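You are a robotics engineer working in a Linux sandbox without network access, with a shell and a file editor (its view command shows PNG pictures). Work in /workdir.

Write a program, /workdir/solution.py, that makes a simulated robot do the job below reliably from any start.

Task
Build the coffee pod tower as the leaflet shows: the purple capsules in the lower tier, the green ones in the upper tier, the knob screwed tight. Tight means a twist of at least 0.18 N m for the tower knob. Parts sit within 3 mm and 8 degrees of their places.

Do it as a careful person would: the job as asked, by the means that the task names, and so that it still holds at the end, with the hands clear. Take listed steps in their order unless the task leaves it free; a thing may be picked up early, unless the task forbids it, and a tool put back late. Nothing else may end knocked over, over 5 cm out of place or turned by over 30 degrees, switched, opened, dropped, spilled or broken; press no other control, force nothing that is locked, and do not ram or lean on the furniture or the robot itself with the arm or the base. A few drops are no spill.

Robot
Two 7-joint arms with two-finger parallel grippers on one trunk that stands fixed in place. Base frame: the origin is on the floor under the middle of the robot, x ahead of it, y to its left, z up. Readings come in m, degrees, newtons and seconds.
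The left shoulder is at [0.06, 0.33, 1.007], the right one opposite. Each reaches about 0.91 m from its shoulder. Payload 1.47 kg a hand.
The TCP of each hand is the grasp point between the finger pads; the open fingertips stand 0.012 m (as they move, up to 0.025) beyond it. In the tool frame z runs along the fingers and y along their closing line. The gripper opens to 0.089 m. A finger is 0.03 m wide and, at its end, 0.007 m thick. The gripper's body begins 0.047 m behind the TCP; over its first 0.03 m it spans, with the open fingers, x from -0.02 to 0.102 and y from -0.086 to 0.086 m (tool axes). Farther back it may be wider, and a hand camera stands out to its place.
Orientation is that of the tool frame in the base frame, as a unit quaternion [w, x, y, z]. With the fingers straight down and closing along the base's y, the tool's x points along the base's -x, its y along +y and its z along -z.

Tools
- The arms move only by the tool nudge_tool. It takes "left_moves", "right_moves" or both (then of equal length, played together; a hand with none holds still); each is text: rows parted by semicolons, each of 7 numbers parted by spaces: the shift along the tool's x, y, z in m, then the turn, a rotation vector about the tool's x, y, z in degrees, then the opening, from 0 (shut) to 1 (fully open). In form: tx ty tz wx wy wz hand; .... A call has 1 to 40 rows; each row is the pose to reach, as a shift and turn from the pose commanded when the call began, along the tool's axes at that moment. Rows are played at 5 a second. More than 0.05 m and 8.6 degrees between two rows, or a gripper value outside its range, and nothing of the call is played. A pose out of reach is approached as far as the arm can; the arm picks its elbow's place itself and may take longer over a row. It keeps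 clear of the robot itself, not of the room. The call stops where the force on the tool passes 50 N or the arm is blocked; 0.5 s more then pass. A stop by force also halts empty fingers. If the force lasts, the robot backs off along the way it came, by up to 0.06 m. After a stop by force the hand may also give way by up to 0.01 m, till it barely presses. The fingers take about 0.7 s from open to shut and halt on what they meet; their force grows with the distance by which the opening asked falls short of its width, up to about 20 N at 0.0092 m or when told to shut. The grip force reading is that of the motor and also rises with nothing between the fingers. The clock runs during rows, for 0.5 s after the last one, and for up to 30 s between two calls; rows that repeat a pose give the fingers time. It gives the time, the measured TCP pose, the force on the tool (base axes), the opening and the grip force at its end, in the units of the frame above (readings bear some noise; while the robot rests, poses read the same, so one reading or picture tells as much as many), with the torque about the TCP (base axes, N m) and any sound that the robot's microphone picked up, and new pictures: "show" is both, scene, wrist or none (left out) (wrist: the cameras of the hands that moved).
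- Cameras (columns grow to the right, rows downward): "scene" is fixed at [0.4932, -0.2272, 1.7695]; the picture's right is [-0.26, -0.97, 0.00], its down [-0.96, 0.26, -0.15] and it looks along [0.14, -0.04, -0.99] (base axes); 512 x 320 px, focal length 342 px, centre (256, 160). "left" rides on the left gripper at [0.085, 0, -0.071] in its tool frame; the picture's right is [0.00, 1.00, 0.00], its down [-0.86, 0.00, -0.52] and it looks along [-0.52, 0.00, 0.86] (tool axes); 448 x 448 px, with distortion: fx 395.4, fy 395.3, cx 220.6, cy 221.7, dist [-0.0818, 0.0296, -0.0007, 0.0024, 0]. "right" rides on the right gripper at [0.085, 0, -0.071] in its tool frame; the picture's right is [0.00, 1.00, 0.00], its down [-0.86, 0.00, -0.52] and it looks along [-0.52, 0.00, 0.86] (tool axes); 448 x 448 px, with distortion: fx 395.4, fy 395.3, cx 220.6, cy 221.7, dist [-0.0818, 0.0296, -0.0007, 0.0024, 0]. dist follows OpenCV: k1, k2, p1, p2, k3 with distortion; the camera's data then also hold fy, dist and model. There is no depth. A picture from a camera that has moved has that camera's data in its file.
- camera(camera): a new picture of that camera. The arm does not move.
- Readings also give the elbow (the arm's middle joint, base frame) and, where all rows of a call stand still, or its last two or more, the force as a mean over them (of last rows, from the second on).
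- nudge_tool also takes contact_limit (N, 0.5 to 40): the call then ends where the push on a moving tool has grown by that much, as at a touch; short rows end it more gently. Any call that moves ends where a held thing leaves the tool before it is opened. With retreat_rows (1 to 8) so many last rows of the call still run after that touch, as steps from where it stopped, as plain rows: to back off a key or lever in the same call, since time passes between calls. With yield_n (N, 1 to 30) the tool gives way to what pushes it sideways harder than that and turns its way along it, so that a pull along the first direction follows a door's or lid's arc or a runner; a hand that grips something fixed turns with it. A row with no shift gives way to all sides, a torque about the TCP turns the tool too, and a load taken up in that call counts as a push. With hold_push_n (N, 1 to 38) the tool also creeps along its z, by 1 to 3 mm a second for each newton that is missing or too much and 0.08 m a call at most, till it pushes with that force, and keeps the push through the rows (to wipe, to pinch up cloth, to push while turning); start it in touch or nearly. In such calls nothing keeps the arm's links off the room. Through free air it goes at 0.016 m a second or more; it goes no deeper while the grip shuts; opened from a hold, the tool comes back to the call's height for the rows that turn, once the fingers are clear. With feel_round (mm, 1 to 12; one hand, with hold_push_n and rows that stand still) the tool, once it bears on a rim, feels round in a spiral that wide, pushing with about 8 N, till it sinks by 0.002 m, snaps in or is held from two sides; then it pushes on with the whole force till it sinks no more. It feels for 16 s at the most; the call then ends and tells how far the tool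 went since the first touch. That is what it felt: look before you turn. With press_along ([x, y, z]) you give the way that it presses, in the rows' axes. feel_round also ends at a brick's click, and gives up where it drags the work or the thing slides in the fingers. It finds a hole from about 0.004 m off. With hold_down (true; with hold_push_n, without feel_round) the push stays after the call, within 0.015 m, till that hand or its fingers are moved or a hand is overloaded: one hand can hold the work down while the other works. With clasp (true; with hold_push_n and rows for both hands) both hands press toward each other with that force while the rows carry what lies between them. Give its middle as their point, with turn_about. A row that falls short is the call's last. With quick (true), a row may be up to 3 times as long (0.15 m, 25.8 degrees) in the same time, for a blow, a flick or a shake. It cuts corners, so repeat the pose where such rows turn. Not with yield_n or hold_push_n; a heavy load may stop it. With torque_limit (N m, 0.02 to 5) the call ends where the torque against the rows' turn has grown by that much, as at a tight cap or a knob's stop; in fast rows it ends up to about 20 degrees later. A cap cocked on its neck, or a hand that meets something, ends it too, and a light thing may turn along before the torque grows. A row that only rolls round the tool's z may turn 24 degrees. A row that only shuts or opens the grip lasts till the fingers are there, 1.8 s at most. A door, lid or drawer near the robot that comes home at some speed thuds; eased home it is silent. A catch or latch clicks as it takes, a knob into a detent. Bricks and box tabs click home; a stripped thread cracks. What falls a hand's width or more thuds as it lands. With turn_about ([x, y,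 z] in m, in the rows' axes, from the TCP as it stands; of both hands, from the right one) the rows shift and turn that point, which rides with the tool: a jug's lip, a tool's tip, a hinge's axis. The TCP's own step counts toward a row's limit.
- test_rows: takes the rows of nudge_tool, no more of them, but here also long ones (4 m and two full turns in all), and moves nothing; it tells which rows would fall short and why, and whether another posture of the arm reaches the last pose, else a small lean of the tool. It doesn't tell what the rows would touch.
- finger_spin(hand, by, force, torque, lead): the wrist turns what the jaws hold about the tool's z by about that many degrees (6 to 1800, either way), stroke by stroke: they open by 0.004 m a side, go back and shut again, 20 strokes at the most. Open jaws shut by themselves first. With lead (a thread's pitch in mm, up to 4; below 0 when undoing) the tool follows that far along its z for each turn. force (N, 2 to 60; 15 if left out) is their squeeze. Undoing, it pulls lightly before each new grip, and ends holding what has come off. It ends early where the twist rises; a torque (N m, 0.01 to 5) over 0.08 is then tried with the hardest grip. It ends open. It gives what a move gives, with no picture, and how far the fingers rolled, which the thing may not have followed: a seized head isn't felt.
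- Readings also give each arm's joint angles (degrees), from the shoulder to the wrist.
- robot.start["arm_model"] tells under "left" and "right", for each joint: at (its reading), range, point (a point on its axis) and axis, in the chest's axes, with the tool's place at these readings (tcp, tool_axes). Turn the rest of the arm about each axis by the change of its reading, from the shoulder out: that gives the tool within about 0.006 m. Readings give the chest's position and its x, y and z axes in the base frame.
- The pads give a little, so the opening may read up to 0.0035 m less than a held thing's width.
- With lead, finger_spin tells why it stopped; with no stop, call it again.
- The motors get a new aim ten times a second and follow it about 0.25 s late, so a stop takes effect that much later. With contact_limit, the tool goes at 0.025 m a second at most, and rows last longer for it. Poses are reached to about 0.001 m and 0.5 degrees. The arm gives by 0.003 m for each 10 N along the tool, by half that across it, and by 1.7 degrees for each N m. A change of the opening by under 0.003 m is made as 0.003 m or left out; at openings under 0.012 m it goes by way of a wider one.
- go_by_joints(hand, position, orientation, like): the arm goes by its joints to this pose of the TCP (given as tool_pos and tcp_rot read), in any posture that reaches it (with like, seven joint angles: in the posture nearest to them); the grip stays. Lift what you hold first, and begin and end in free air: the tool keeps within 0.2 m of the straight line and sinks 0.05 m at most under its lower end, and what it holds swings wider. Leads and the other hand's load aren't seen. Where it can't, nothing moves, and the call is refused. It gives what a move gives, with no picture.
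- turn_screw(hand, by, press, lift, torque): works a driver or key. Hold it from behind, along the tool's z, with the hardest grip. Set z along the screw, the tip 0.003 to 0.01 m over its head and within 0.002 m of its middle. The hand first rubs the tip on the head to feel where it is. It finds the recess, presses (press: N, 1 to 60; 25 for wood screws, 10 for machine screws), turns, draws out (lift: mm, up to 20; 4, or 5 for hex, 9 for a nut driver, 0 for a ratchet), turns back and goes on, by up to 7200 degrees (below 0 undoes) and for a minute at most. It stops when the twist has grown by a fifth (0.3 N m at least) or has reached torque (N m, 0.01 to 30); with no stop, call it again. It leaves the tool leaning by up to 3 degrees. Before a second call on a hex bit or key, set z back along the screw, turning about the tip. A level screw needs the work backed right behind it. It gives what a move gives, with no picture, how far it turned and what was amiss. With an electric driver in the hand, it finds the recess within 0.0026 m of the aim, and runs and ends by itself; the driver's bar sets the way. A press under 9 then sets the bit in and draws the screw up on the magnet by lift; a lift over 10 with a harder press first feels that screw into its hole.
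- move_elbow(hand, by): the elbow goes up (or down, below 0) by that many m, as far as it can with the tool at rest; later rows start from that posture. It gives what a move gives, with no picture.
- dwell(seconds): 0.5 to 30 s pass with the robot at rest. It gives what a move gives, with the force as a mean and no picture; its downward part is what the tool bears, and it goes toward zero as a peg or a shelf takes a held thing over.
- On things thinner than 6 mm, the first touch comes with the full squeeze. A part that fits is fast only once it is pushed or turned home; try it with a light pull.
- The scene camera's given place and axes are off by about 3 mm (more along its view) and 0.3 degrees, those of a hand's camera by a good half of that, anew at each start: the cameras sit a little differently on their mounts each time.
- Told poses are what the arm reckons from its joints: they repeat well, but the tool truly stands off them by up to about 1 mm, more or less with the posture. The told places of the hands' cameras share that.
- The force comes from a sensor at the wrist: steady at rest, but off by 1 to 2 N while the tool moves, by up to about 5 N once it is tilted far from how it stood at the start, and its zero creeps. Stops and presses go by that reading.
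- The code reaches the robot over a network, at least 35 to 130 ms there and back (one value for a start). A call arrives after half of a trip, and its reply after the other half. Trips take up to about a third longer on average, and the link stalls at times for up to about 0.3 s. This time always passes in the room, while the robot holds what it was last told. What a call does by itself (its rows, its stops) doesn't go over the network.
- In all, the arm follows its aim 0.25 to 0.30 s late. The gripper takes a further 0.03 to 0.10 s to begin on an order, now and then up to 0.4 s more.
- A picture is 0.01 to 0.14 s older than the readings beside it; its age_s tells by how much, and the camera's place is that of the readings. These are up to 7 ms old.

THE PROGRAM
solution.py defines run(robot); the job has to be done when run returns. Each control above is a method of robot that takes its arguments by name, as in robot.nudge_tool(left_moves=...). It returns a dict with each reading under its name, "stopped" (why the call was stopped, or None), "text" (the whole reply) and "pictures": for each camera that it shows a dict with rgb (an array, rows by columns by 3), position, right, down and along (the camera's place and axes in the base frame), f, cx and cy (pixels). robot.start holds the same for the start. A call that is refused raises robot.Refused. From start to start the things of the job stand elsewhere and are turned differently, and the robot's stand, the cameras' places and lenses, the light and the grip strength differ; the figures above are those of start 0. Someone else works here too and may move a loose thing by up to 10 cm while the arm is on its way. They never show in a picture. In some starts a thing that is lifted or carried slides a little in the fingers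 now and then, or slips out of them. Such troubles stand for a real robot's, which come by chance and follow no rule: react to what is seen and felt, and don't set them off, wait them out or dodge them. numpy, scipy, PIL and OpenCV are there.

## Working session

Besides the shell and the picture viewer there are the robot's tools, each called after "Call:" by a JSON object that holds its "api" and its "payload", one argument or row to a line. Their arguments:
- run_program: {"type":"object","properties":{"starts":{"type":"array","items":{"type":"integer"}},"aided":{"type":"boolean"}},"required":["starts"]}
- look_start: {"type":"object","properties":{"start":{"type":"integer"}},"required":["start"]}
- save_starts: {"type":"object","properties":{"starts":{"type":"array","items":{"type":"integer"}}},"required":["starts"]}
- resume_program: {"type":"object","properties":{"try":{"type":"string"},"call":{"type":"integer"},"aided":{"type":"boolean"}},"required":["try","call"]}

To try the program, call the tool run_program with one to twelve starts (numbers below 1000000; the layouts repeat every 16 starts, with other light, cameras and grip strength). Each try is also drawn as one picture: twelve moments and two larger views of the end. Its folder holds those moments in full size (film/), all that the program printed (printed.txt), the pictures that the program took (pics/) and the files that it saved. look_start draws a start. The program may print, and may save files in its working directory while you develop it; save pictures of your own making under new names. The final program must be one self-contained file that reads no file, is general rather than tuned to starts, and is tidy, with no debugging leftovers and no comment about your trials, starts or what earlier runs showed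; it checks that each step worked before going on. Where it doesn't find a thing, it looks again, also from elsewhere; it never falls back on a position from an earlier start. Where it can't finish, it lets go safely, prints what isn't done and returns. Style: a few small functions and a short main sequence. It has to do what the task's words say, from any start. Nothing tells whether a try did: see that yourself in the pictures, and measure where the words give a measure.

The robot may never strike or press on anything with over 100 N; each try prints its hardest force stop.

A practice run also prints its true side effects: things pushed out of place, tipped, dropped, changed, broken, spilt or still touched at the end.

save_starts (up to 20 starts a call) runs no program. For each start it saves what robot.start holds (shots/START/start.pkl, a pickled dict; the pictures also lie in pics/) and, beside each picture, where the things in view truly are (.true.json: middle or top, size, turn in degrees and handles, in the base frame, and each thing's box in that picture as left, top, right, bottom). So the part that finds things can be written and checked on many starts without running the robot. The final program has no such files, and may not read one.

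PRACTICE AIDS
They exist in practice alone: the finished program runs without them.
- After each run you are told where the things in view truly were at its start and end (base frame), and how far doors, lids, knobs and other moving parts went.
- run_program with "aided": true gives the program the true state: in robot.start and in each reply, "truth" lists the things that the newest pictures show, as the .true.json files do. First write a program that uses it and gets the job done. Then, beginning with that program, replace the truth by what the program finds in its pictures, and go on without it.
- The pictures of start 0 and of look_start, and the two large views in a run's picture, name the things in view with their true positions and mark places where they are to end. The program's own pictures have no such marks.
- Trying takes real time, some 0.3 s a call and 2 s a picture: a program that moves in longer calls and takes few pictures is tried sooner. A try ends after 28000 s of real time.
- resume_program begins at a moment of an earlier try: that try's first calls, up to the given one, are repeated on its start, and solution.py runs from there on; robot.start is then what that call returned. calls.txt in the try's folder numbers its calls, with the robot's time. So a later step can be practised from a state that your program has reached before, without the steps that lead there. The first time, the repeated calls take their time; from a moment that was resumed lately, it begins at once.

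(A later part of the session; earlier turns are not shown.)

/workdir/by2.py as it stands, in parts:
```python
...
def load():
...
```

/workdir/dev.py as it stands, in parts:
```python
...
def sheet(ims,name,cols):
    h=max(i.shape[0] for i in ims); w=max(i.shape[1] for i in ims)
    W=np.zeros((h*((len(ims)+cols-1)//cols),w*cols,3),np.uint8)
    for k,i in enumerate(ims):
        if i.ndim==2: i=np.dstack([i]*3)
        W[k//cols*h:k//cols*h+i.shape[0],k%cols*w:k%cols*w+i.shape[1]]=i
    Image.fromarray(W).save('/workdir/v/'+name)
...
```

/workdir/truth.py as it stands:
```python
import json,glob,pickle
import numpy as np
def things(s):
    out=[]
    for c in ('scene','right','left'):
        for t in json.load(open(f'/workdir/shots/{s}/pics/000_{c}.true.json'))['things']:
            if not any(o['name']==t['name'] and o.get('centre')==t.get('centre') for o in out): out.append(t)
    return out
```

View /workdir/runs/042_start502/film.png

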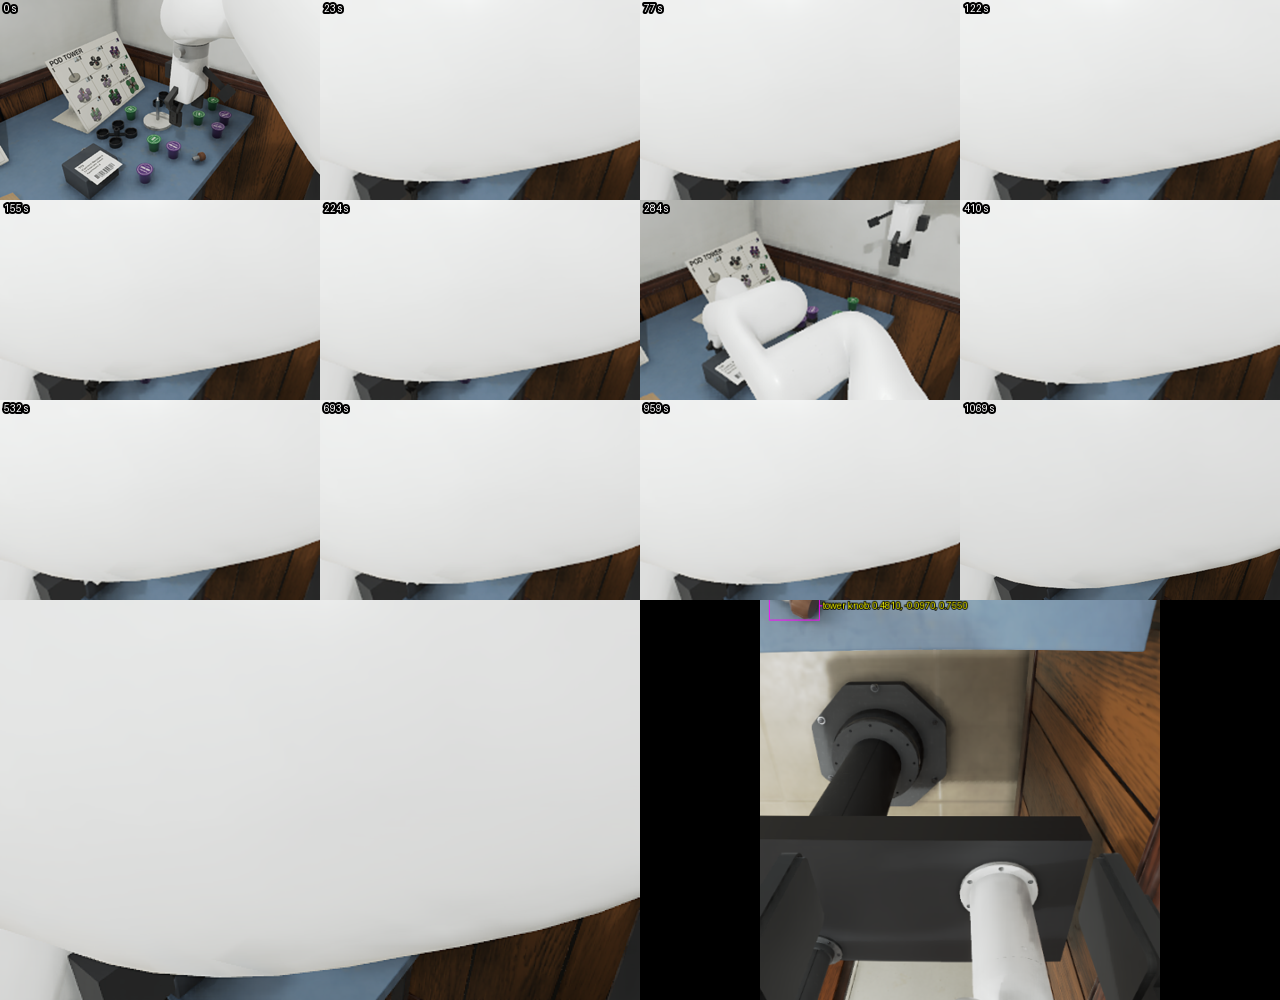

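View /workdir/runs/042_start506/film.png

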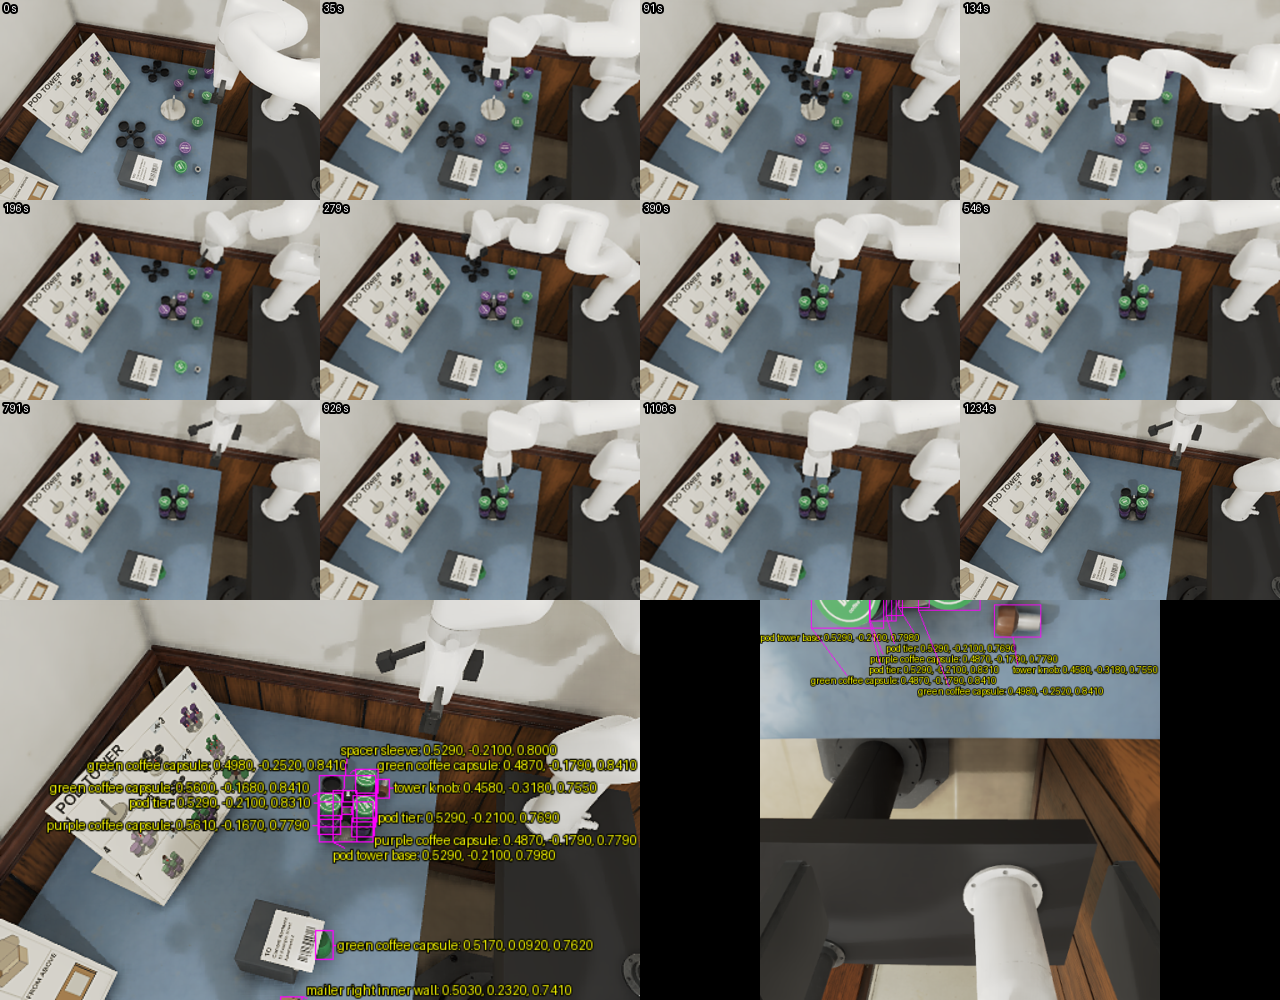

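```bash
cd /workdir && ls runs/042_start502 runs/042_start502/pics | head -50; head -c 1500 runs/042_start502/calls.txt; cat mq.py dev.py mkres.py; cat src/z_dev.py
```

```text
runs/042_start502:
calls.txt
film
film.png
pics
printed.txt
solution.py

runs/042_start502/pics:
000_left.json
000_left.png
000_right.json
000_right.png
000_scene.json
000_scene.png
013_right.json
013_right.png
015_right.json
015_right.png
021_right.json
021_right.png
024_right.json
024_right.png
027_right.json
027_right.png
029_right.json
029_right.png
038_right.json
038_right.png
040_right.json
040_right.png
043_right.json
043_right.png
045_right.json
045_right.png
053_right.json
053_right.png
059_right.json
059_right.png
082_right.json
082_right.png
087_right.json
087_right.png
093_right.json
093_right.png
102_right.json
102_right.png
108_right.json
108_right.png
115_right.json
1 0.8 s nudge_tool
2 5.8 s nudge_tool
3 7.4 s nudge_tool
4 8.5 s move_elbow
5 10.3 s nudge_tool
6 11.5 s move_elbow
7 14.9 s nudge_tool
8 15.8 s move_elbow
9 16.8 s nudge_tool
10 16.9 s camera
11 18.7 s nudge_tool
12 18.7 s camera
13 19.9 s move_elbow
14 21.3 s nudge_tool
15 22.6 s move_elbow
16 23.7 s nudge_tool
17 23.8 s camera
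18 24.9 s move_elbow
19 26.7 s nudge_tool
20 26.8 s camera
21 28.4 s nudge_tool
22 28.4 s camera
23 30.4 s nudge_tool
24 30.4 s camera
25 32.1 s move_elbow
26 33.7 s nudge_tool
27 34.9 s move_elbow
28 37.9 s nudge_tool
29 38.9 s move_elbow
30 40.0 s nudge_tool
31 40.1 s camera
32 42.7 s nudge_tool
33 42.7 s camera
34 45.3 s nudge_tool
35 45.4 s camera
36 48.0 s nudge_tool
37 48.0 s camera
38 71.4 s nudge_tool
39 72.4 s move_elbow
40 74.2 s nudge_tool
41 75.3 s move_elbow
42 76.6 s nudge_tool
43 76.7 s camera
44 79.1 s nudge_tool
45 82.2 s nudge_tool
46 83.2 s nudge_tool
47 86.6 s nudge_tool
48 86.6 s camera
49 89.0 s nudge_tool
50 91.0 s nudge_tool
51 93.4 s nudge_tool
52 109.0 s nudge_tool
53 110.0 s nudge_tool
54 121.8 s nudge_tool
55 122.9 s nudge_tool
56 123.8 s nudge_tool
57 129.5 s nudge_tool
58 130.5 s nudge_tool
59 131.5 s nudge_tool
60 135.1 s nudge_tool
61 138.7 s nudge_tool
62 139.7 s nudge_tool
63 140.6 s nudge_tool
64 141.6 s move_elbow
65 143.0 s nudge_tool
66 143.0 s camera
67 147.2 s nudge_tool
68 148.3 s move_elbow
69 149.6 s nudge_tool
70 149.7 s camera
71 151.3 s nudge_tool
72 154.4 s nudge_tool
73 155.4 s nudge_tool
74 158.2 s nud# sheet of a run's pictures by their order (1-based)
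import sys,glob,numpy as np,cv2
from PIL import Image
from dev import sheet
run,nums=sys.argv[1],[int(a) for a in sys.argv[2:]]
F=sorted(glob.glob(f'runs/{run}/pics/*_right.png')); ims=[]
for n in nums:
    im=np.array(Image.open(F[n]).convert('RGB')).copy(); cv2.putText(im,str(n),(5,20),0,0.7,(255,255,0),2); ims.append(im)
sheet(ims,'m.png',min(4,len(ims)) if len(ims)!=6 else 3)
import pickle,glob,os,numpy as np,cv2
from PIL import Image
np.set_printoptions(precision=4,suppress=True,linewidth=200)
def calls(run):
    run=glob.glob(f'/workdir/runs/{run}*')[0] if not os.path.isdir(run) else run
    C=pickle.load(open(run+'/calls.pkl','rb'))
    files={c:sorted(glob.glob(f'{run}/pics/*_{c}.png')) for c in ('left','right','scene')}
    for i,(n,k,r) in enumerate(C):
        for cam,p in r['pictures'].items():
            p['rgb']=np.array(Image.open(files[cam].pop(0)).convert('RGB'))
    return C
def shots(run):
    out=[]; last={}
    for i,(n,k,r) in enumerate(calls(run)):
        last={**last,**r,'call':i}
        if n=='camera': out.append(last)
    return out
def truth(replies):
    out=[]
    for r in replies:
        for t in r.get('truth',[]):
            if not any(o['name']==t['name'] and o['centre']==t['centre'] for o in out): out.append(t)
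    return out
def sheet(ims,name,cols):
    h=max(i.shape[0] for i in ims); w=max(i.shape[1] for i in ims)
    W=np.zeros((h*((len(ims)+cols-1)//cols),w*cols,3),np.uint8)
    for k,i in enumerate(ims):
        if i.ndim==2: i=np.dstack([i]*3)
        W[k//cols*h:k//cols*h+i.shape[0],k%cols*w:k%cols*w+i.shape[1]]=i
    Image.fromarray(W).save('/workdir/v/'+name)
def load_src(*names):
    G={}; exec(compile(''.join(open(f).read() for f in sorted(glob.glob('/workdir/'+os.environ.get('SRC','src')+'/[a-y]_*.py')) if not names or os.path.basename(f)[0] in names),'src','exec'),G); return G
RUNS=['011_start2','011_start4']+[f'012_start{s}' for s in (0,5,6,7,9,13,15)]
import types
def view(G,r,arm=None,cam='right',w=None):
    rob=types.SimpleNamespace(start={**START,**r},camera=lambda camera:r)
    A=G['Arm'](rob,cam)
    if w: A.width=w
    v=G['View'](A)
    if arm is not None: v.arm=arm
    return v
START=pickle.load(open('/workdir/shots/0/start.pkl','rb'))
def views(G,S):
    V=[view(G,r,cam=next(iter(r['pictures']))) for r in S]
    for v in V:
        if v.arm.side=='right': v.arm=V[0].arm
    return V
NAMES={'base':'BASE','tier':'TIER','purple':'PURPLE','green':'GREEN','spacer':'SPACER','knob':'KNOB','tower leaflet':'LEAFLET','feeder':'FEEDER'}
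def overlay(G,v,things,size=400,pad=12,gamma=1):
    P,N,St=G['outline'](v,G['back_to_front'](v,things)); uv=v.project(P)
    allp=v.project(np.vstack([c for t in things for _,c in t.solids])).clip(0,448)
    m=(allp.min(0)+allp.max(0))/2; h=(allp.max(0)-allp.min(0)).max()/2+pad; S=size/2/h
    im=cv2.warpAffine((255*(v.rgb.clip(0,255)/255)**gamma).astype(np.uint8),np.array([[S,0,(h-m[0])*S],[0,S,(h-m[1])*S]]),(size,size),flags=cv2.INTER_CUBIC)
    if len(P):
        off,w=G['find_edges'](v,uv,N,St,3)
        for p,o,ww in zip((uv-m+h)*S,off,w): cv2.circle(im,tuple(np.round(p*16).astype(int)),20,(0,255,0) if abs(o)<1.2 and ww>0.5 else (255,0,0),-1,cv2.LINE_AA,4)
    return im
def calibrated(G,run):
    S=shots(run); V=views(G,S); T=truth(S); Thing,fit,BASE,frame,UP=(G[k] for k in('Thing','fit','BASE','frame','UP'))
    b=Thing(BASE,G['candidates'](V[:6],BASE)[0][1]); ms=(0.002,0.002,0.002,0.2,0.2,0.2)
    b=fit(V,[b],(0.01,0.01,0,0,0,0),mount_spread=ms)[0]
    b=max([fit(V[6:],[Thing(BASE,b.pose@frame(turn=UP*a))],(0.001,0.001,0,0,0,10),reaches=(3,3,2,2))[0] for a in range(0,90,15)],key=lambda t:t.support)
    return V,T,fit(V,[b],(0.01,0.01,0,0,0,5),reaches=(3,3,2,2),mount_spread=ms)[0]
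# practice only: lets the program begin in the middle of an earlier try
from pv import *
import sys
G=load_src(); G['log']=lambda *a:None; g=types.SimpleNamespace(**G)
run,numbers=sys.argv[1],eval(sys.argv[2])
ns=sorted(int(os.path.basename(f).split('_')[0]) for f in glob.glob(f'runs/{run}/pics/*_right.png'))[1:11]
V=pviews(G,run,ns); arm=V[0].arm; sc=g.Scene(); G['look_round']=lambda *a:V[6:]
g.find_base(arm,sc,V[:6]); sc.front,sc.wall=g.find_table(V[:6]); sc.take_stock(V[:6])
for k in numbers: sc.tower[k]=g.Thing(g.PLAN[k][0],sc.seats(k)[0]); print(k,sc.tower[k].pose[:3,3])
open('resume.py','w').write(f'''
_build = build
def build(arms, scene, attempt):
    if not attempt:
        arms[0].mount = np.array({arm.mount.tolist()})
        scene.front, scene.wall = {float(sc.front)}, {float(sc.wall)}
        scene.tower = {{0: Thing(BASE, np.array({sc.tower[0].pose.tolist()}))}}
        for k in {list(numbers)}: scene.tower[k] = Thing(PLAN[k][0], scene.seats(k)[0])
        paint(scene.area, cells(np.array({[t.pose[:3,3].tolist() for t in (sc.tower[0],*sc.loose)]})), 1)
    _build(arms, scene, attempt + 1)
''')

# ---- dev harness
import pickle as _pk, time as _time, traceback as _tb
np.set_printoptions(precision=4, suppress=True, linewidth=250)
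_LOG = []
def log(*a):
    _LOG.append(' '.join(str(x) for x in a))
def _strip(r):
    r = dict(r); r['pictures'] = {k: {a: b for a, b in p.items() if a != 'rgb'} for k, p in (r.get('pictures') or {}).items()}
    return r
class _Proxy:
    def __init__(s, r): s._r = r; s.start = r.start; s.Refused = r.Refused; s.calls = [('start', {}, _strip(r.start))]
    def __getattr__(s, name):
        def f(**k):
            r = getattr(s._r, name)(**k); s.calls.append((name, k, _strip(r)))
            side = k.get('hand') or k.get('camera') or ('left' if 'left_moves' in k else 'right')
            if name == 'camera': log('#%d' % (len(s.calls) - 1), 'camera', side); return r
            opt = {a: (len(b.split(';')) if 'moves' in a else np.round(b, 3).tolist() if not isinstance(b, (str, bool)) else b) for a, b in k.items()}
            note = [l for l in r['text'].split('\n') if not l.startswith(('left_', 'right_', 't:', 'chest', 'right joints', 'left joints'))]
            log('#%d' % (len(s.calls) - 1), name[:5], *opt.values(), 't', r['t'], r[side + '_tool_pos'], np.round(r[side + '_joint angles']).astype(int).tolist(), 'ey', r[side + '_elbow'][1], 'F', r[side + '_wrist_force'][2], 'w', r[side + '_width'], note or '')
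            return r
        return f
_run = run
def run(robot):
    p = _Proxy(robot); t0 = _time.time()
    try: _run(p)
    except Exception:
        log(_tb.format_exc()); raise
    finally:
        log('real time', _time.time() - t0)
        _pk.dump(p.calls, open('calls.pkl', 'wb')); open('log.txt', 'w').write('\n'.join(_LOG) + '\n')
```

```bash
cd /workdir && cat pv.py; echo ------; cat rp.py; echo ------; cat offline.py; echo -----; cat rc.py; ls runs/042_start502/pics/*.png | xargs -n1 basename | tr '\n' ' '; echo; ls runs/042_start506/pics/*.png | xargs -n1 basename | tr '\n' ' '
```

```text
# views from a run's saved pictures alone
from dev import *
import json
def pview(G,run,n,w=0.089,arm=None):
    f=glob.glob(f'/workdir/runs/{run}/pics/{n:03d}_*.png')[0]; side='left' if 'left' in f else 'right'
    p=json.load(open(f[:-3]+'json')); p['rgb']=np.array(Image.open(f).convert('RGB'))
    cam=np.eye(4); cam[:3]=np.array([p[k] for k in('right','down','along','position')]).T
    p0=START['pictures'][side]; c0=np.eye(4); c0[:3]=np.array([p0[k] for k in('right','down','along','position')]).T
    A0=G['Arm'](types.SimpleNamespace(start=START),side)
    tool=cam@np.linalg.inv(c0)@A0.tool
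    A=types.SimpleNamespace(robot=types.SimpleNamespace(camera=lambda camera:{'pictures':{side:p}}),side=side,tool=tool,width=w,mount=np.eye(4))
    v=G['View'](A)
    if arm is not None: v.arm=arm
    return v
def pviews(G,run,ns,w=0.089,arm=None):
    V=[]
    for n in ns: V.append(pview(G,run,n,w,arm or (V[0].arm if V else None)))
    return V
------
# replay of a recorded run with the same source; records every see_tower call for later study
from dev import *
import sys,copy
class Replay:
    class Refused(Exception): pass
    def __init__(s,C): s.C=C; s.start=C[0][2]; s.i=0
    def __getattr__(s,name):
        def f(**k):
            s.i+=1; n,kk,r=s.C[s.i]
            assert n==name,(s.i,n,name)
            return r
        return f
def record(run):
    G=load_src(); G['log']=lambda *a:None; G['print']=lambda *a:None
    R=Replay(calls(run)); out=[]; st=G['see_tower']
    def spy(views,tower,starts=G['NUDGED']):
        idx=[v.idx for v in views]; hid=[v.hidden for v in views]
        rec=dict(idx=idx,hidden=hid,w=[v.gap*2 for v in views],tools=[v.tool for v in views],mount=views[0].arm.mount.copy(),tower={k:t.pose.copy() for k,t in tower.items()},far=len(starts)>50)
        assert len(out)<int(os.environ.get('MAXN',99)),'enough'
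        out.append(rec); r=st(views,tower,starts); rec['res']=r[0].pose.copy(); rec['sup']=r[0].support; return r
    init=G['View'].__init__
    def vinit(s,arm): init(s,arm); s.idx=R.i
    G['View'].__init__=vinit; G['see_tower']=spy
    try: G['run'](R)
    except AssertionError as e: print('diverged',e)
    pickle.dump(out,open(f'/workdir/v/st_{run}.pkl','wb')); print(run,len(out),flush=True)
if __name__=='__main__':
    for run in sys.argv[1:]: record(run)
------
# kinematic dry run of the whole job on recorded scenes, with perception stubbed
from dev import *
import time,sys,os,pickle,types
from fake import Fake
from truth import things
G=load_src(); G['log']=lambda *a:None
g=types.SimpleNamespace(**G)
def scene_of(run):
    f=f"/workdir/v/layout{run}.pkl"
    sc=g.Scene(); sc.wall,sc.area,L=pickle.load(open(f,'rb')); K={G[n].name:G[n] for n in NAMES.values()}
    sc.fixtures,sc.loose,tw=[[g.Thing(K[n],p,1) for n,p in l] for l in L]; sc.tower={0:tw[0]}; sc.wall-=0.007; sc.front=[0.425,0.325,0.275,0.375,0.325,0.275,0.425,0.275,0.275,0.375,0.325,0.375,0.325,0.325,0.325,0.375][int(run)]
    return sc
def dry(run,mode):
    sc=scene_of(run); F=Fake(G,int(run)); arms=(g.Arm(F,'right'),g.Arm(F,'left')); out=[]
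    for t in sc.loose:
        if mode=='head' and t.kind in (g.KNOB,g.GREEN): t.pose=g.frame((*t.middle[:2,3],0.74+t.kind.height))@g.frame(turn=g.UP*np.random.uniform(0,360))@g.frame(turn=(0,180,0))
        if mode=='head' and t.kind in (g.PURPLE,g.SPACER): t.pose=g.frame((*t.middle[:2,3],0.74))@g.frame(turn=g.UP*np.random.uniform(0,360))@t.kind.on_side
    H=dict(G)
    def seated(a,s,n,seat): s.tower[n]=g.Thing(g.PLAN[n][0],seat)
    G.update(View=lambda arm:None,see_again=lambda *a:True,see_in_hand=lambda a:None,see_tower=lambda v,t:t,check_seated=seated,check_grip=lambda a:None)
    def lg(*a):
        if a[0] in('  grasp','  place'):
            h=a[1]; out.append('%s(%.0f,%.0f)'%(a[0][2],h[3]-g.heading(h[:3]-arms[0].shoulder),h[4]))
        if a[0]=='  turned': F.pull=True
    G['log']=lg
    g.park(arms[1],sc); g.look_from(arms[0],sc,g.VIEWPOINTS+g.ELSEWHERE[np.random.randint(3)])
    t0=time.time()
    try:
        for n in sc.missing:
            out.append('| '+g.PLAN[n][0].name[:3]); g.add_part(arms,sc,n)
        g.screw_tight(arms[0],sc); g.look_round(arms[0],sc,sc.tower[0],0.96); g.park(arms[0],sc)
    except g.Failed as e: out.append('FAILED '+str(e))
    G.update(H)
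    Q=np.array(F.hist['right']); L=arms[0].links(Q)[1]
    print(run,'%.0fs'%(time.time()-t0),len(F.calls),'calls',sum(c[1] for c in F.calls if c[0]=='nudge'),'rows; qmin',Q.min(0).round(),'qmax',Q.max(0).round(),'elbow %.3f W %.3f'%(L[:,3,1].min()-sc.wall,L[:,4,1].min()-sc.wall),'left',len(F.hist['left']),'\n   ',' '.join(out),flush=True)
for run in sys.argv[2:]: dry(run,sys.argv[1])
-----
# planner coverage: a slipped part has rolled till it stopped or met something
from pc import *
import pc
def case(n,seed,mode):
    rng=np.random.default_rng([n,seed,5]); sc=scene_of(n); xmin=min(t.middle[0,3] for t in sc.loose)
    step=12 if mode=='knob' else int(rng.choice([2,3,4,5,6,8,9,10,11]))
    for k in range(1,step+1):
        part=min((t for t in sc.loose if t.kind is g.PLAN[k][0]),key=lambda t:g.distance(t.pose,sc.tower[0].pose))
        if k<step: sc.loose.remove(part); seated(None,sc,k,sc.seats(k)[0])
    old=part.middle[:2,3].copy(); H=sc.heights(part); H[:,round((sc.wall-0.015-g.MAP_CORNER[1])/g.CELL):round((sc.wall-g.MAP_CORNER[1])/g.CELL)]=g.TABLE
    occ=H>g.TABLE+0.001
    hit=lambda: (occ&(g.heights([part])>g.TABLE+0.001)).any()
    while True:
        p=old+(sc.tower[0].pose[:2,3]-old)*max(0,rng.uniform(-1,0.7)); a=rng.uniform(0,2*np.pi); yaw=rng.uniform(0,360)
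        put=lambda d: setattr(part,'pose',g.frame((*(p+d*np.array([np.cos(a),np.sin(a)])),0.74),g.UP*yaw)@part.kind.on_side)
        put(0)
        if hit(): continue
        far=abs(rng.normal(0,0.13)); touch=False
        for d in np.arange(0,far,0.003):
            put(d)
            if hit(): put(max(0,d-0.003-abs(rng.normal(0,0.01)))); touch=True; break
        if part.middle[0,3]>xmin-0.02 and part.middle[1,3]<0.3 and touch: break
    print('[tower %.0f]'%(1000*g.distance(part.middle,sc.tower[0].pose)),end=' ')
    return sc,step,part
pc.case=case
if __name__=='__main__':
    for seed in eval(sys.argv[2]):
        for n in range(16): dry(n,seed,sys.argv[1])
000_left.png 000_right.png 000_scene.png 013_right.png 015_right.png 021_right.png 024_right.png 027_right.png 029_right.png 038_right.png 040_right.png 043_right.png 045_right.png 053_right.png 059_right.png 082_right.png 087_right.png 093_right.png 102_right.png 108_right.png 115_right.png 123_right.png 131_right.png 137_right.png 144_right.png 149_right.png 154_right.png 163_right.png 171_left.png 191_right.png 193_right.png 198_right.png 200_right.png 204_right.png 206_right.png 215_right.png 217_right.png 220_right.png 222_right.png 239_right.png 242_right.png 247_right.png 250_right.png 252_right.png 254_right.png 264_right.png 266_right.png 268_right.png 270_right.png 286_right.png 290_right.png 295_right.png 298_right.png 300_right.png 302_right.png 309_right.png 311_right.png 313_right.png 316_right.png 332_right.png 336_right.png 340_right.png 342_right.png 346_right.png 348_right.png 357_right.png 359_right.png 361_right.png 363_right.png 379_right.png 383_right.png 387_right.png 390_right.png 392_right.png 397_right.png 403_right.png 405_right.png 407_right.png 409_right.png 425_right.png 429_right.png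 433_right.png 436_right.png 438_right.png 440_right.png 448_right.png 450_right.png 452_right.png 454_right.png 470_right.png 472_right.png 477_right.png 479_right.png 482_right.png 486_right.png 495_right.png 497_right.png 499_right.png 501_right.png 509_left.png 526_right.png 528_right.png 533_right.png 537_right.png 539_right.png 543_right.png 549_right.png 551_right.png 553_right.png 555_right.png 572_right.png 576_right.png 580_right.png 583_right.png 585_right.png 587_right.png 594_right.png 596_right.png 598_right.png 600_right.png 608_left.png 
000_left.png 000_right.png 000_scene.png 008_right.png 010_right.png 016_right.png 020_right.png 022_right.png 024_right.png 032_right.png 034_right.png 038_right.png 042_right.png 047_right.png 056_right.png 065_right.png 070_right.png 076_right.png 085_right.png 090_right.png 097_right.png 105_right.png 110_right.png 116_right.png 125_right.png 129_right.png 138_right.png 147_right.png 150_right.png 154_right.png 159_right.png 171_right.png 174_right.png 176_right.png 182_right.png 191_right.png 194_right.png 201_right.png 209_right.png 215_right.png 221_right.png 229_right.png 234_right.png 242_right.png 250_right.png 254_right.png 273_right.png 275_right.png 280_right.png 283_right.png 286_right.png 288_right.png 296_right.png 298_right.png 301_right.png 305_right.png 313_right.png 328_right.png 330_right.png 335_right.png 338_right.png 340_right.png 343_right.png 349_right.png 352_right.png 357_right.png 361_right.png 377_right.png 381_right.png 385_right.png 389_right.png 391_right.png 393_right.png 399_right.png 403_right.png 407_right.png 411_right.png 419_left.png 436_right.png 438_right.png 443_right.png 445_right.png 448_right.png 452_right.png 459_right.png 461_right.png 466_right.png 471_right.png 488_right.png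 490_right.png 495_right.png 498_right.png 500_right.png 504_right.png 509_right.png 511_right.png 517_right.png 521_right.png 537_right.png 539_right.png 544_right.png 547_right.png 549_right.png 551_right.png 557_right.png 559_right.png 562_right.png 566_right.png 573_right.png 587_right.png 589_right.png 594_right.png 596_right.png 599_right.png 603_right.png 609_right.png 611_right.png 614_right.png 617_right.png 635_right.png 637_right.png 642_right.png 645_right.png 647_right.png 651_right.png 656_right.png 660_right.png 664_right.png 669_right.png 684_right.png 688_right.png 693_right.png 696_right.png 698_right.png 700_right.png 706_right.png 708_right.png 711_right.png 714_right.png 
```

```bash
cd /workdir && cat > mn.py <<'E'
# sheet of a run's pictures by their file numbers
import sys,glob,numpy as np,cv2
from PIL import Image
from dev import sheet
ims=[]
for a in sys.argv[2:]:
    run,n=a.split(':') if ':' in a else (sys.argv[1],a)
    f=glob.glob(f'runs/{run}/pics/{int(n):03d}_*.png')[0]
    im=np.array(Image.open(f).convert('RGB')).copy(); cv2.putText(im,n,(5,20),0,0.7,(255,255,0),2); ims.append(im)
sheet(ims,sys.argv[1][-3:]+'.png',min(4,len(ims)) if len(ims)!=6 else 3)
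E
python3 mn.py 042_start502 24 171 200 204 250 298; python3 mn.py 042_start506 254 283 286 313 338 340 419 573; cat pc.py
```

```text
# planner coverage: one part is moved or has fallen; perception is stubbed
from dev import *
import time,sys,os,pickle,types
from fake import Fake
G=load_src(); G['log']=lambda *a:None
g=types.SimpleNamespace(**G)
def scene_of(n):
    sc=g.Scene(); sc.wall,sc.area,L=pickle.load(open(f'/workdir/v/layout{n}.pkl','rb')); K={G[n].name:G[n] for n in NAMES.values()}
    sc.fixtures,sc.loose,tw=[[g.Thing(K[n],p,1) for n,p in l] for l in L]; sc.tower={0:tw[0]}; sc.wall-=0.007; sc.front=[0.425,0.325,0.275,0.375,0.325,0.275,0.425,0.275,0.275,0.375,0.325,0.375,0.325,0.325,0.325,0.375][int(n)]
    return sc
def seated(a,s,n,seat): s.tower[n]=g.Thing(g.PLAN[n][0],seat)
G.update(View=lambda arm:None,see_again=lambda *a:True,see_in_hand=lambda a:None,see_tower=lambda v,t:t,check_seated=seated,check_grip=lambda a:None)
def case(n,seed,mode):
    rng=np.random.default_rng([n,seed]); sc=scene_of(n); xmin=min(t.middle[0,3] for t in sc.loose)
    step=int(rng.integers(1,13))
    while mode!='moved' and g.PLAN[step][0] is g.TIER or mode=='head' and step==6: step=int(rng.integers(1,13))
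    for k in range(1,step+1):
        part=min((t for t in sc.loose if t.kind is g.PLAN[k][0]),key=lambda t:g.distance(t.pose,sc.tower[0].pose))
        if k<step: sc.loose.remove(part); seated(None,sc,k,sc.seats(k)[0])
    old=part.pose; occ=g.grown(sc.heights(part),0.004 if mode!='moved' else 0.012)>g.TABLE+0.001
    for _ in range(200):
        a=rng.uniform(0,2*np.pi); d=rng.uniform(0.03,0.10) if mode=='moved' else abs(rng.normal(0,0.06))
        sh=g.frame((d*np.cos(a),d*np.sin(a),0))
        part.pose=sh@old if mode=='moved' else sh@g.frame((*old[:2,3],0.74),g.UP*rng.uniform(0,360))@(part.kind.on_side if mode=='fallen' else g.frame(g.UP*part.kind.height,(0,180,0)))
        if part.middle[0,3]>xmin-0.02 and not (occ&(g.heights([part])>g.TABLE+0.001)).any(): break
    else: part.pose=old
    return sc,step,part
def dry(n,seed,mode,verbose=False):
    sc,step,part=case(n,seed,mode); F=Fake(G,n); arms=(g.Arm(F,'right'),g.Arm(F,'left')); out=[]
    def lg(*a):
        if a[0] in('  grasp','  place'):
            h=a[1]; out.append('%s(%.0f,%.0f)'%(a[0][2],h[3],h[4]))
        if a[0]=='  turned': F.pull=True
    G['log']=lg
    g.park(arms[1],sc); g.look_from(arms[0],sc,g.VIEWPOINTS[-1:]); t0=time.time(); m=part.middle[:2,3].copy(); hd=g.heading(part.pose[:3,2])
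    res='ok'
    try:
        k=step
        while part in sc.loose:
            G['add_part'](arms,sc,k); k+=1
    except g.Failed as e: res='FAILED '+str(e)
    print(mode,n,seed,step,part.kind.name,np.round(m*1000),'wall %.0f'%(1000*(m[1]-sc.wall)),'h%.0f'%hd if part.lies else '',res,'%.0fs'%(time.time()-t0),' '.join(out),flush=True)
if __name__=='__main__':
    for seed in eval(sys.argv[2]):
        for n in range(16): dry(n,seed,sys.argv[1])
```

View /workdir/v/502.png

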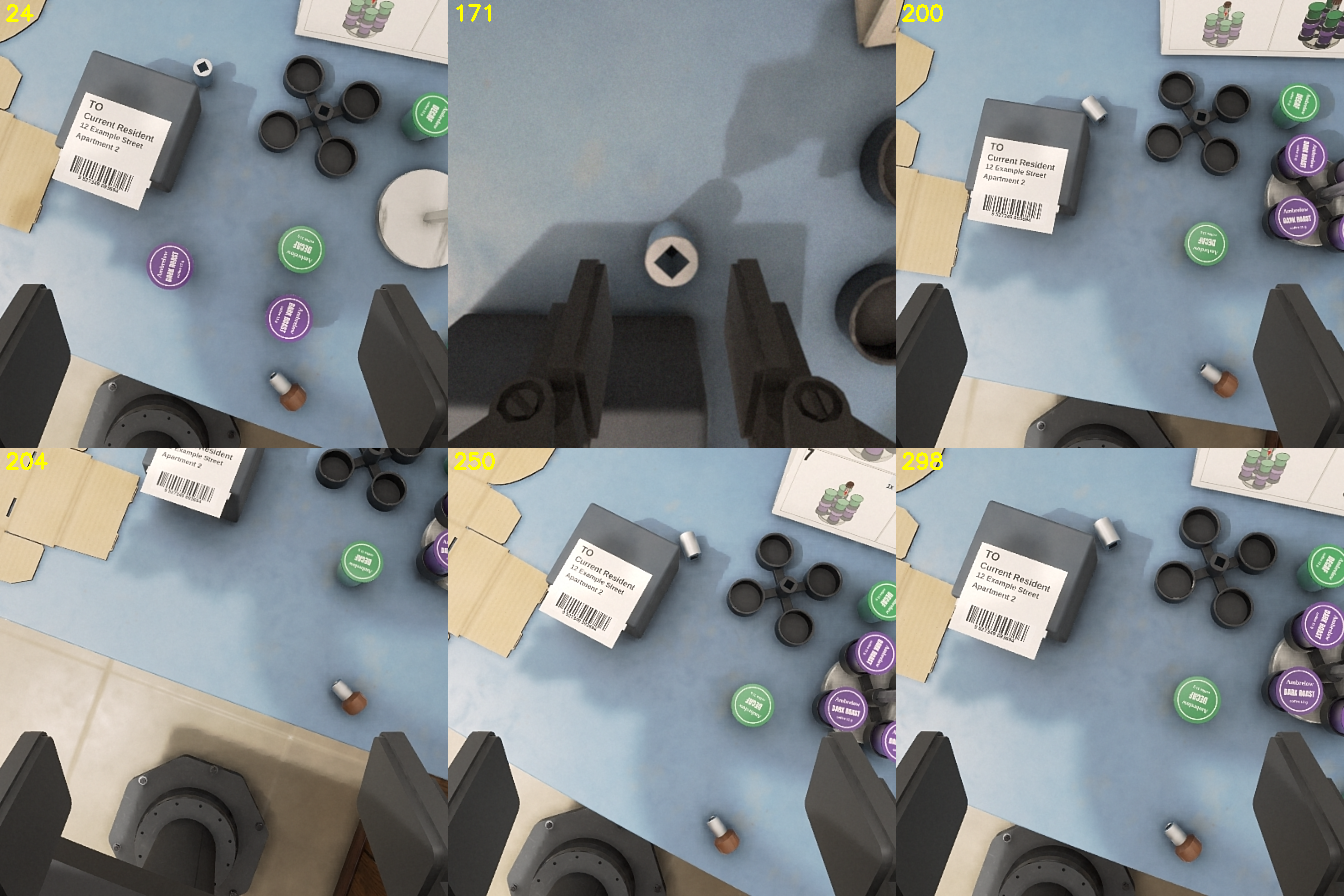

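View /workdir/v/506.png

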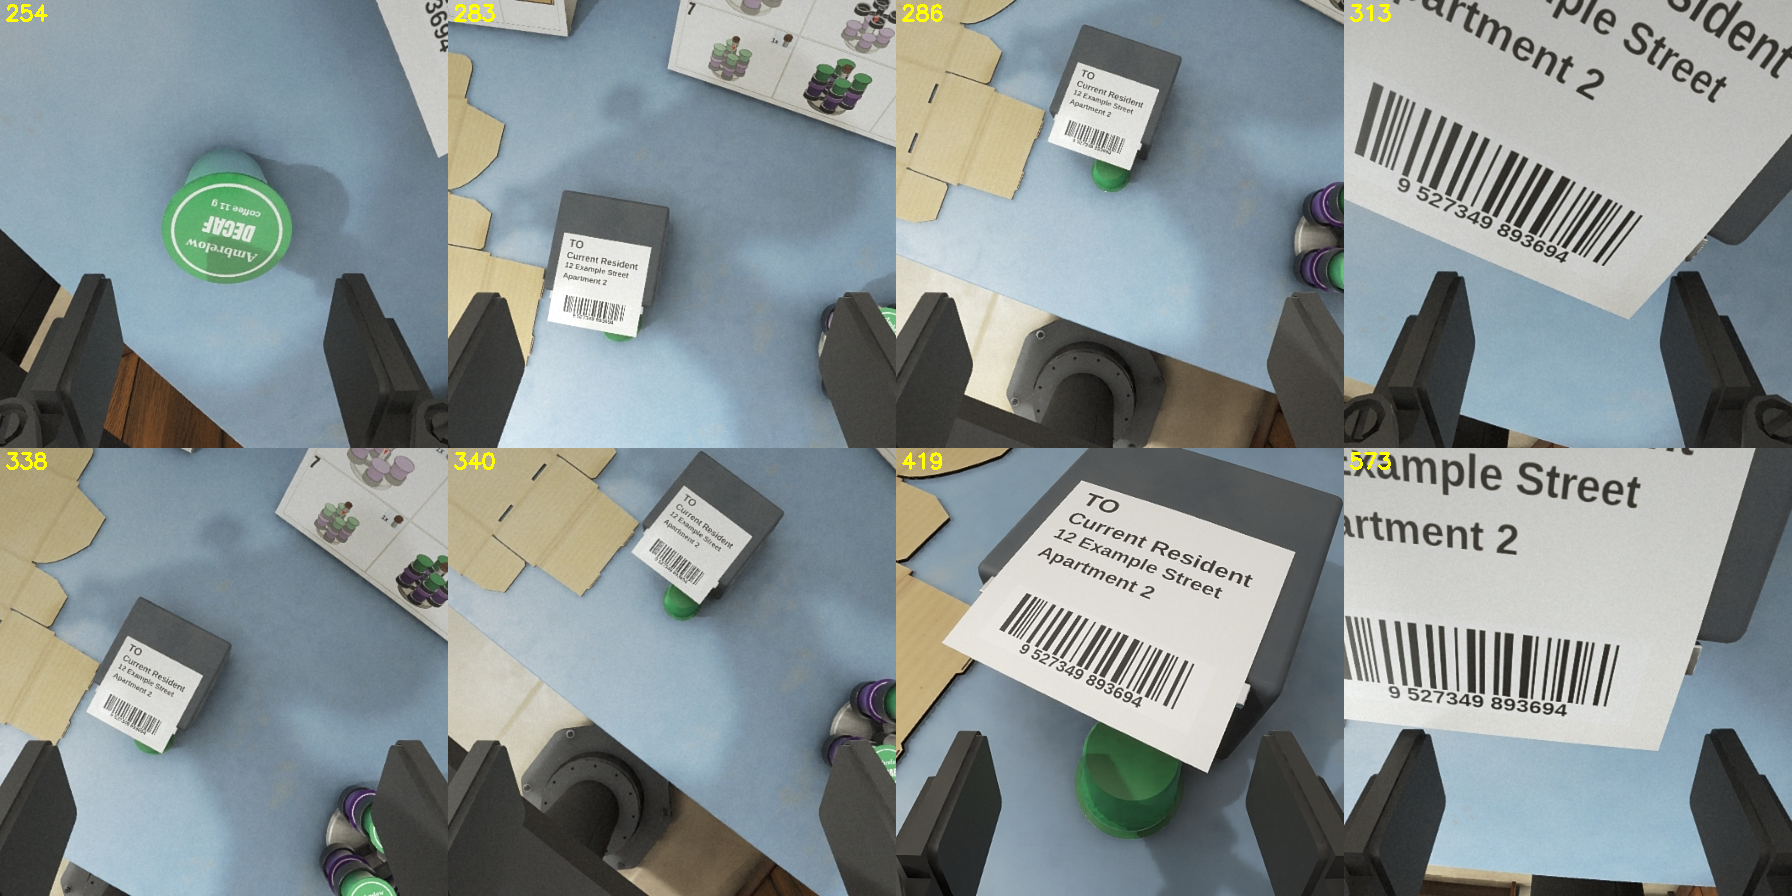

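```bash
cd /workdir && nproc && cat fake.py && python3 - <<'E'
import json
for s in (6,10):
    import glob
    for f in glob.glob(f'shots/{s}/pics/*scene*.true.json')+glob.glob(f'shots/{s}/*scene*.true.json'):
        T=json.load(open(f))
        for t in (T if isinstance(T,list) else T.get('things',T)):
            if any(w in t['name'] for w in ('label','leaflet')): print(s,t)
E
(for s in 0 1 2 3 4 5; do python3 rc.py rolled "[$s]" > v/rc_$s.txt 2>&1 & done; wait); cat v/rc_?.txt | grep FAILED; cat v/rc_?.txt | wc -l
```

```text
2
# kinematic stand-in for the robot, for offline checks of the motion code
import pickle,numpy as np
from scipy.spatial.transform import Rotation
class Fake:
    def __init__(s,G,start):
        s.G=G; s.start=pickle.load(open(f'/workdir/shots/{start}/start.pkl','rb')); s.rep=dict(s.start); s.rep['stopped']=None
        s.arms={k:G['Arm'](s,k) for k in('left','right')}; s.hist={'left':[],'right':[]}; s.calls=[]
    def put(s,side,q,w=None):
        A=s.arms[side]; T=A.links(q)[0]; x,y,z,ww=Rotation.from_matrix(T[:3,:3]).as_quat()
        s.rep=dict(s.rep); s.rep.update({side+'_tool_pos':T[:3,3],side+'_tcp_rot':[ww,x,y,z],side+'_joint angles':q})
        if w is not None: s.rep[side+'_width']=w
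        A.read(s.rep); return s.rep
    def nudge_tool(s,**k):
        side='left' if 'left_moves' in k else 'right'; A=s.arms[side]; G=s.G
        rows=np.array([r.split() for r in k[side+'_moves'].split(';')],float); T=A.tool@G['frame'](rows[:,:3],rows[:,3:6])
        H=np.c_[T[:,:3,3],G['heading'](T[:,:3,1])+90,np.degrees(np.arctan2(T[:,2,0],-T[:,2,2]))]
        Q=A.predict(A.joints,np.repeat(H,2,0)); s.hist[side]+=list(Q); s.calls.append(('nudge',len(rows)))
        w=rows[-1,6]*0.089
        if len(rows)==1 and w<A.width-0.015: s.stop=max(A.width-0.014,w+0.004) if abs(w-0.012)>0.0001 else 0.03
        s.rep[side+'_wrist_force']=[0,0,-3*getattr(s,'pull',0)]; s.pull=False
        s.rep['stopped']=None
        if 'torque_limit' in k: s.n=getattr(s,'n',0)+1; s.rep['stopped']='torque' if s.n>9 else None
        s.rep[side+'_ft_torque']=[0,0,0]
        if w>getattr(s,'stop',0): s.stop=0
        return s.put(side,Q[-1],max(w,s.stop))
    def move_elbow(s,hand,by):
        A=s.arms[hand]; Q=A.predict(A.joints,[A.hand]*12,True); s.hist[hand]+=list(Q); s.calls.append(('elbow',by)); return s.put(hand,Q[-1])
6 {'name': 'label', 'centre': [0.66, 0.165, 0.815], 'size': [0.095, 0.095, 0.0], 'yaw': -90.0, 'tilt': 0, 'foot_top_z': [0.814, 0.816], 'box': [96, 135, 144, 179]}
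6 {'name': 'label feeder', 'centre': [0.696, 0.165, 0.777], 'size': [0.12, 0.118, 0.075], 'yaw': -90.0, 'tilt': 0, 'foot_top_z': [0.74, 0.815], 'box': [95, 118, 159, 174]}
10 {'name': 'label', 'centre': [0.561, 0.115, 0.815], 'size': [0.095, 0.095, 0.0], 'yaw': -90.0, 'tilt': 0, 'foot_top_z': [0.814, 0.816], 'box': [214, 238, 269, 290]}
Still running in the background as job /tmp/bash_jobs.1000/a99a7b35d140 (pid 12510).
```

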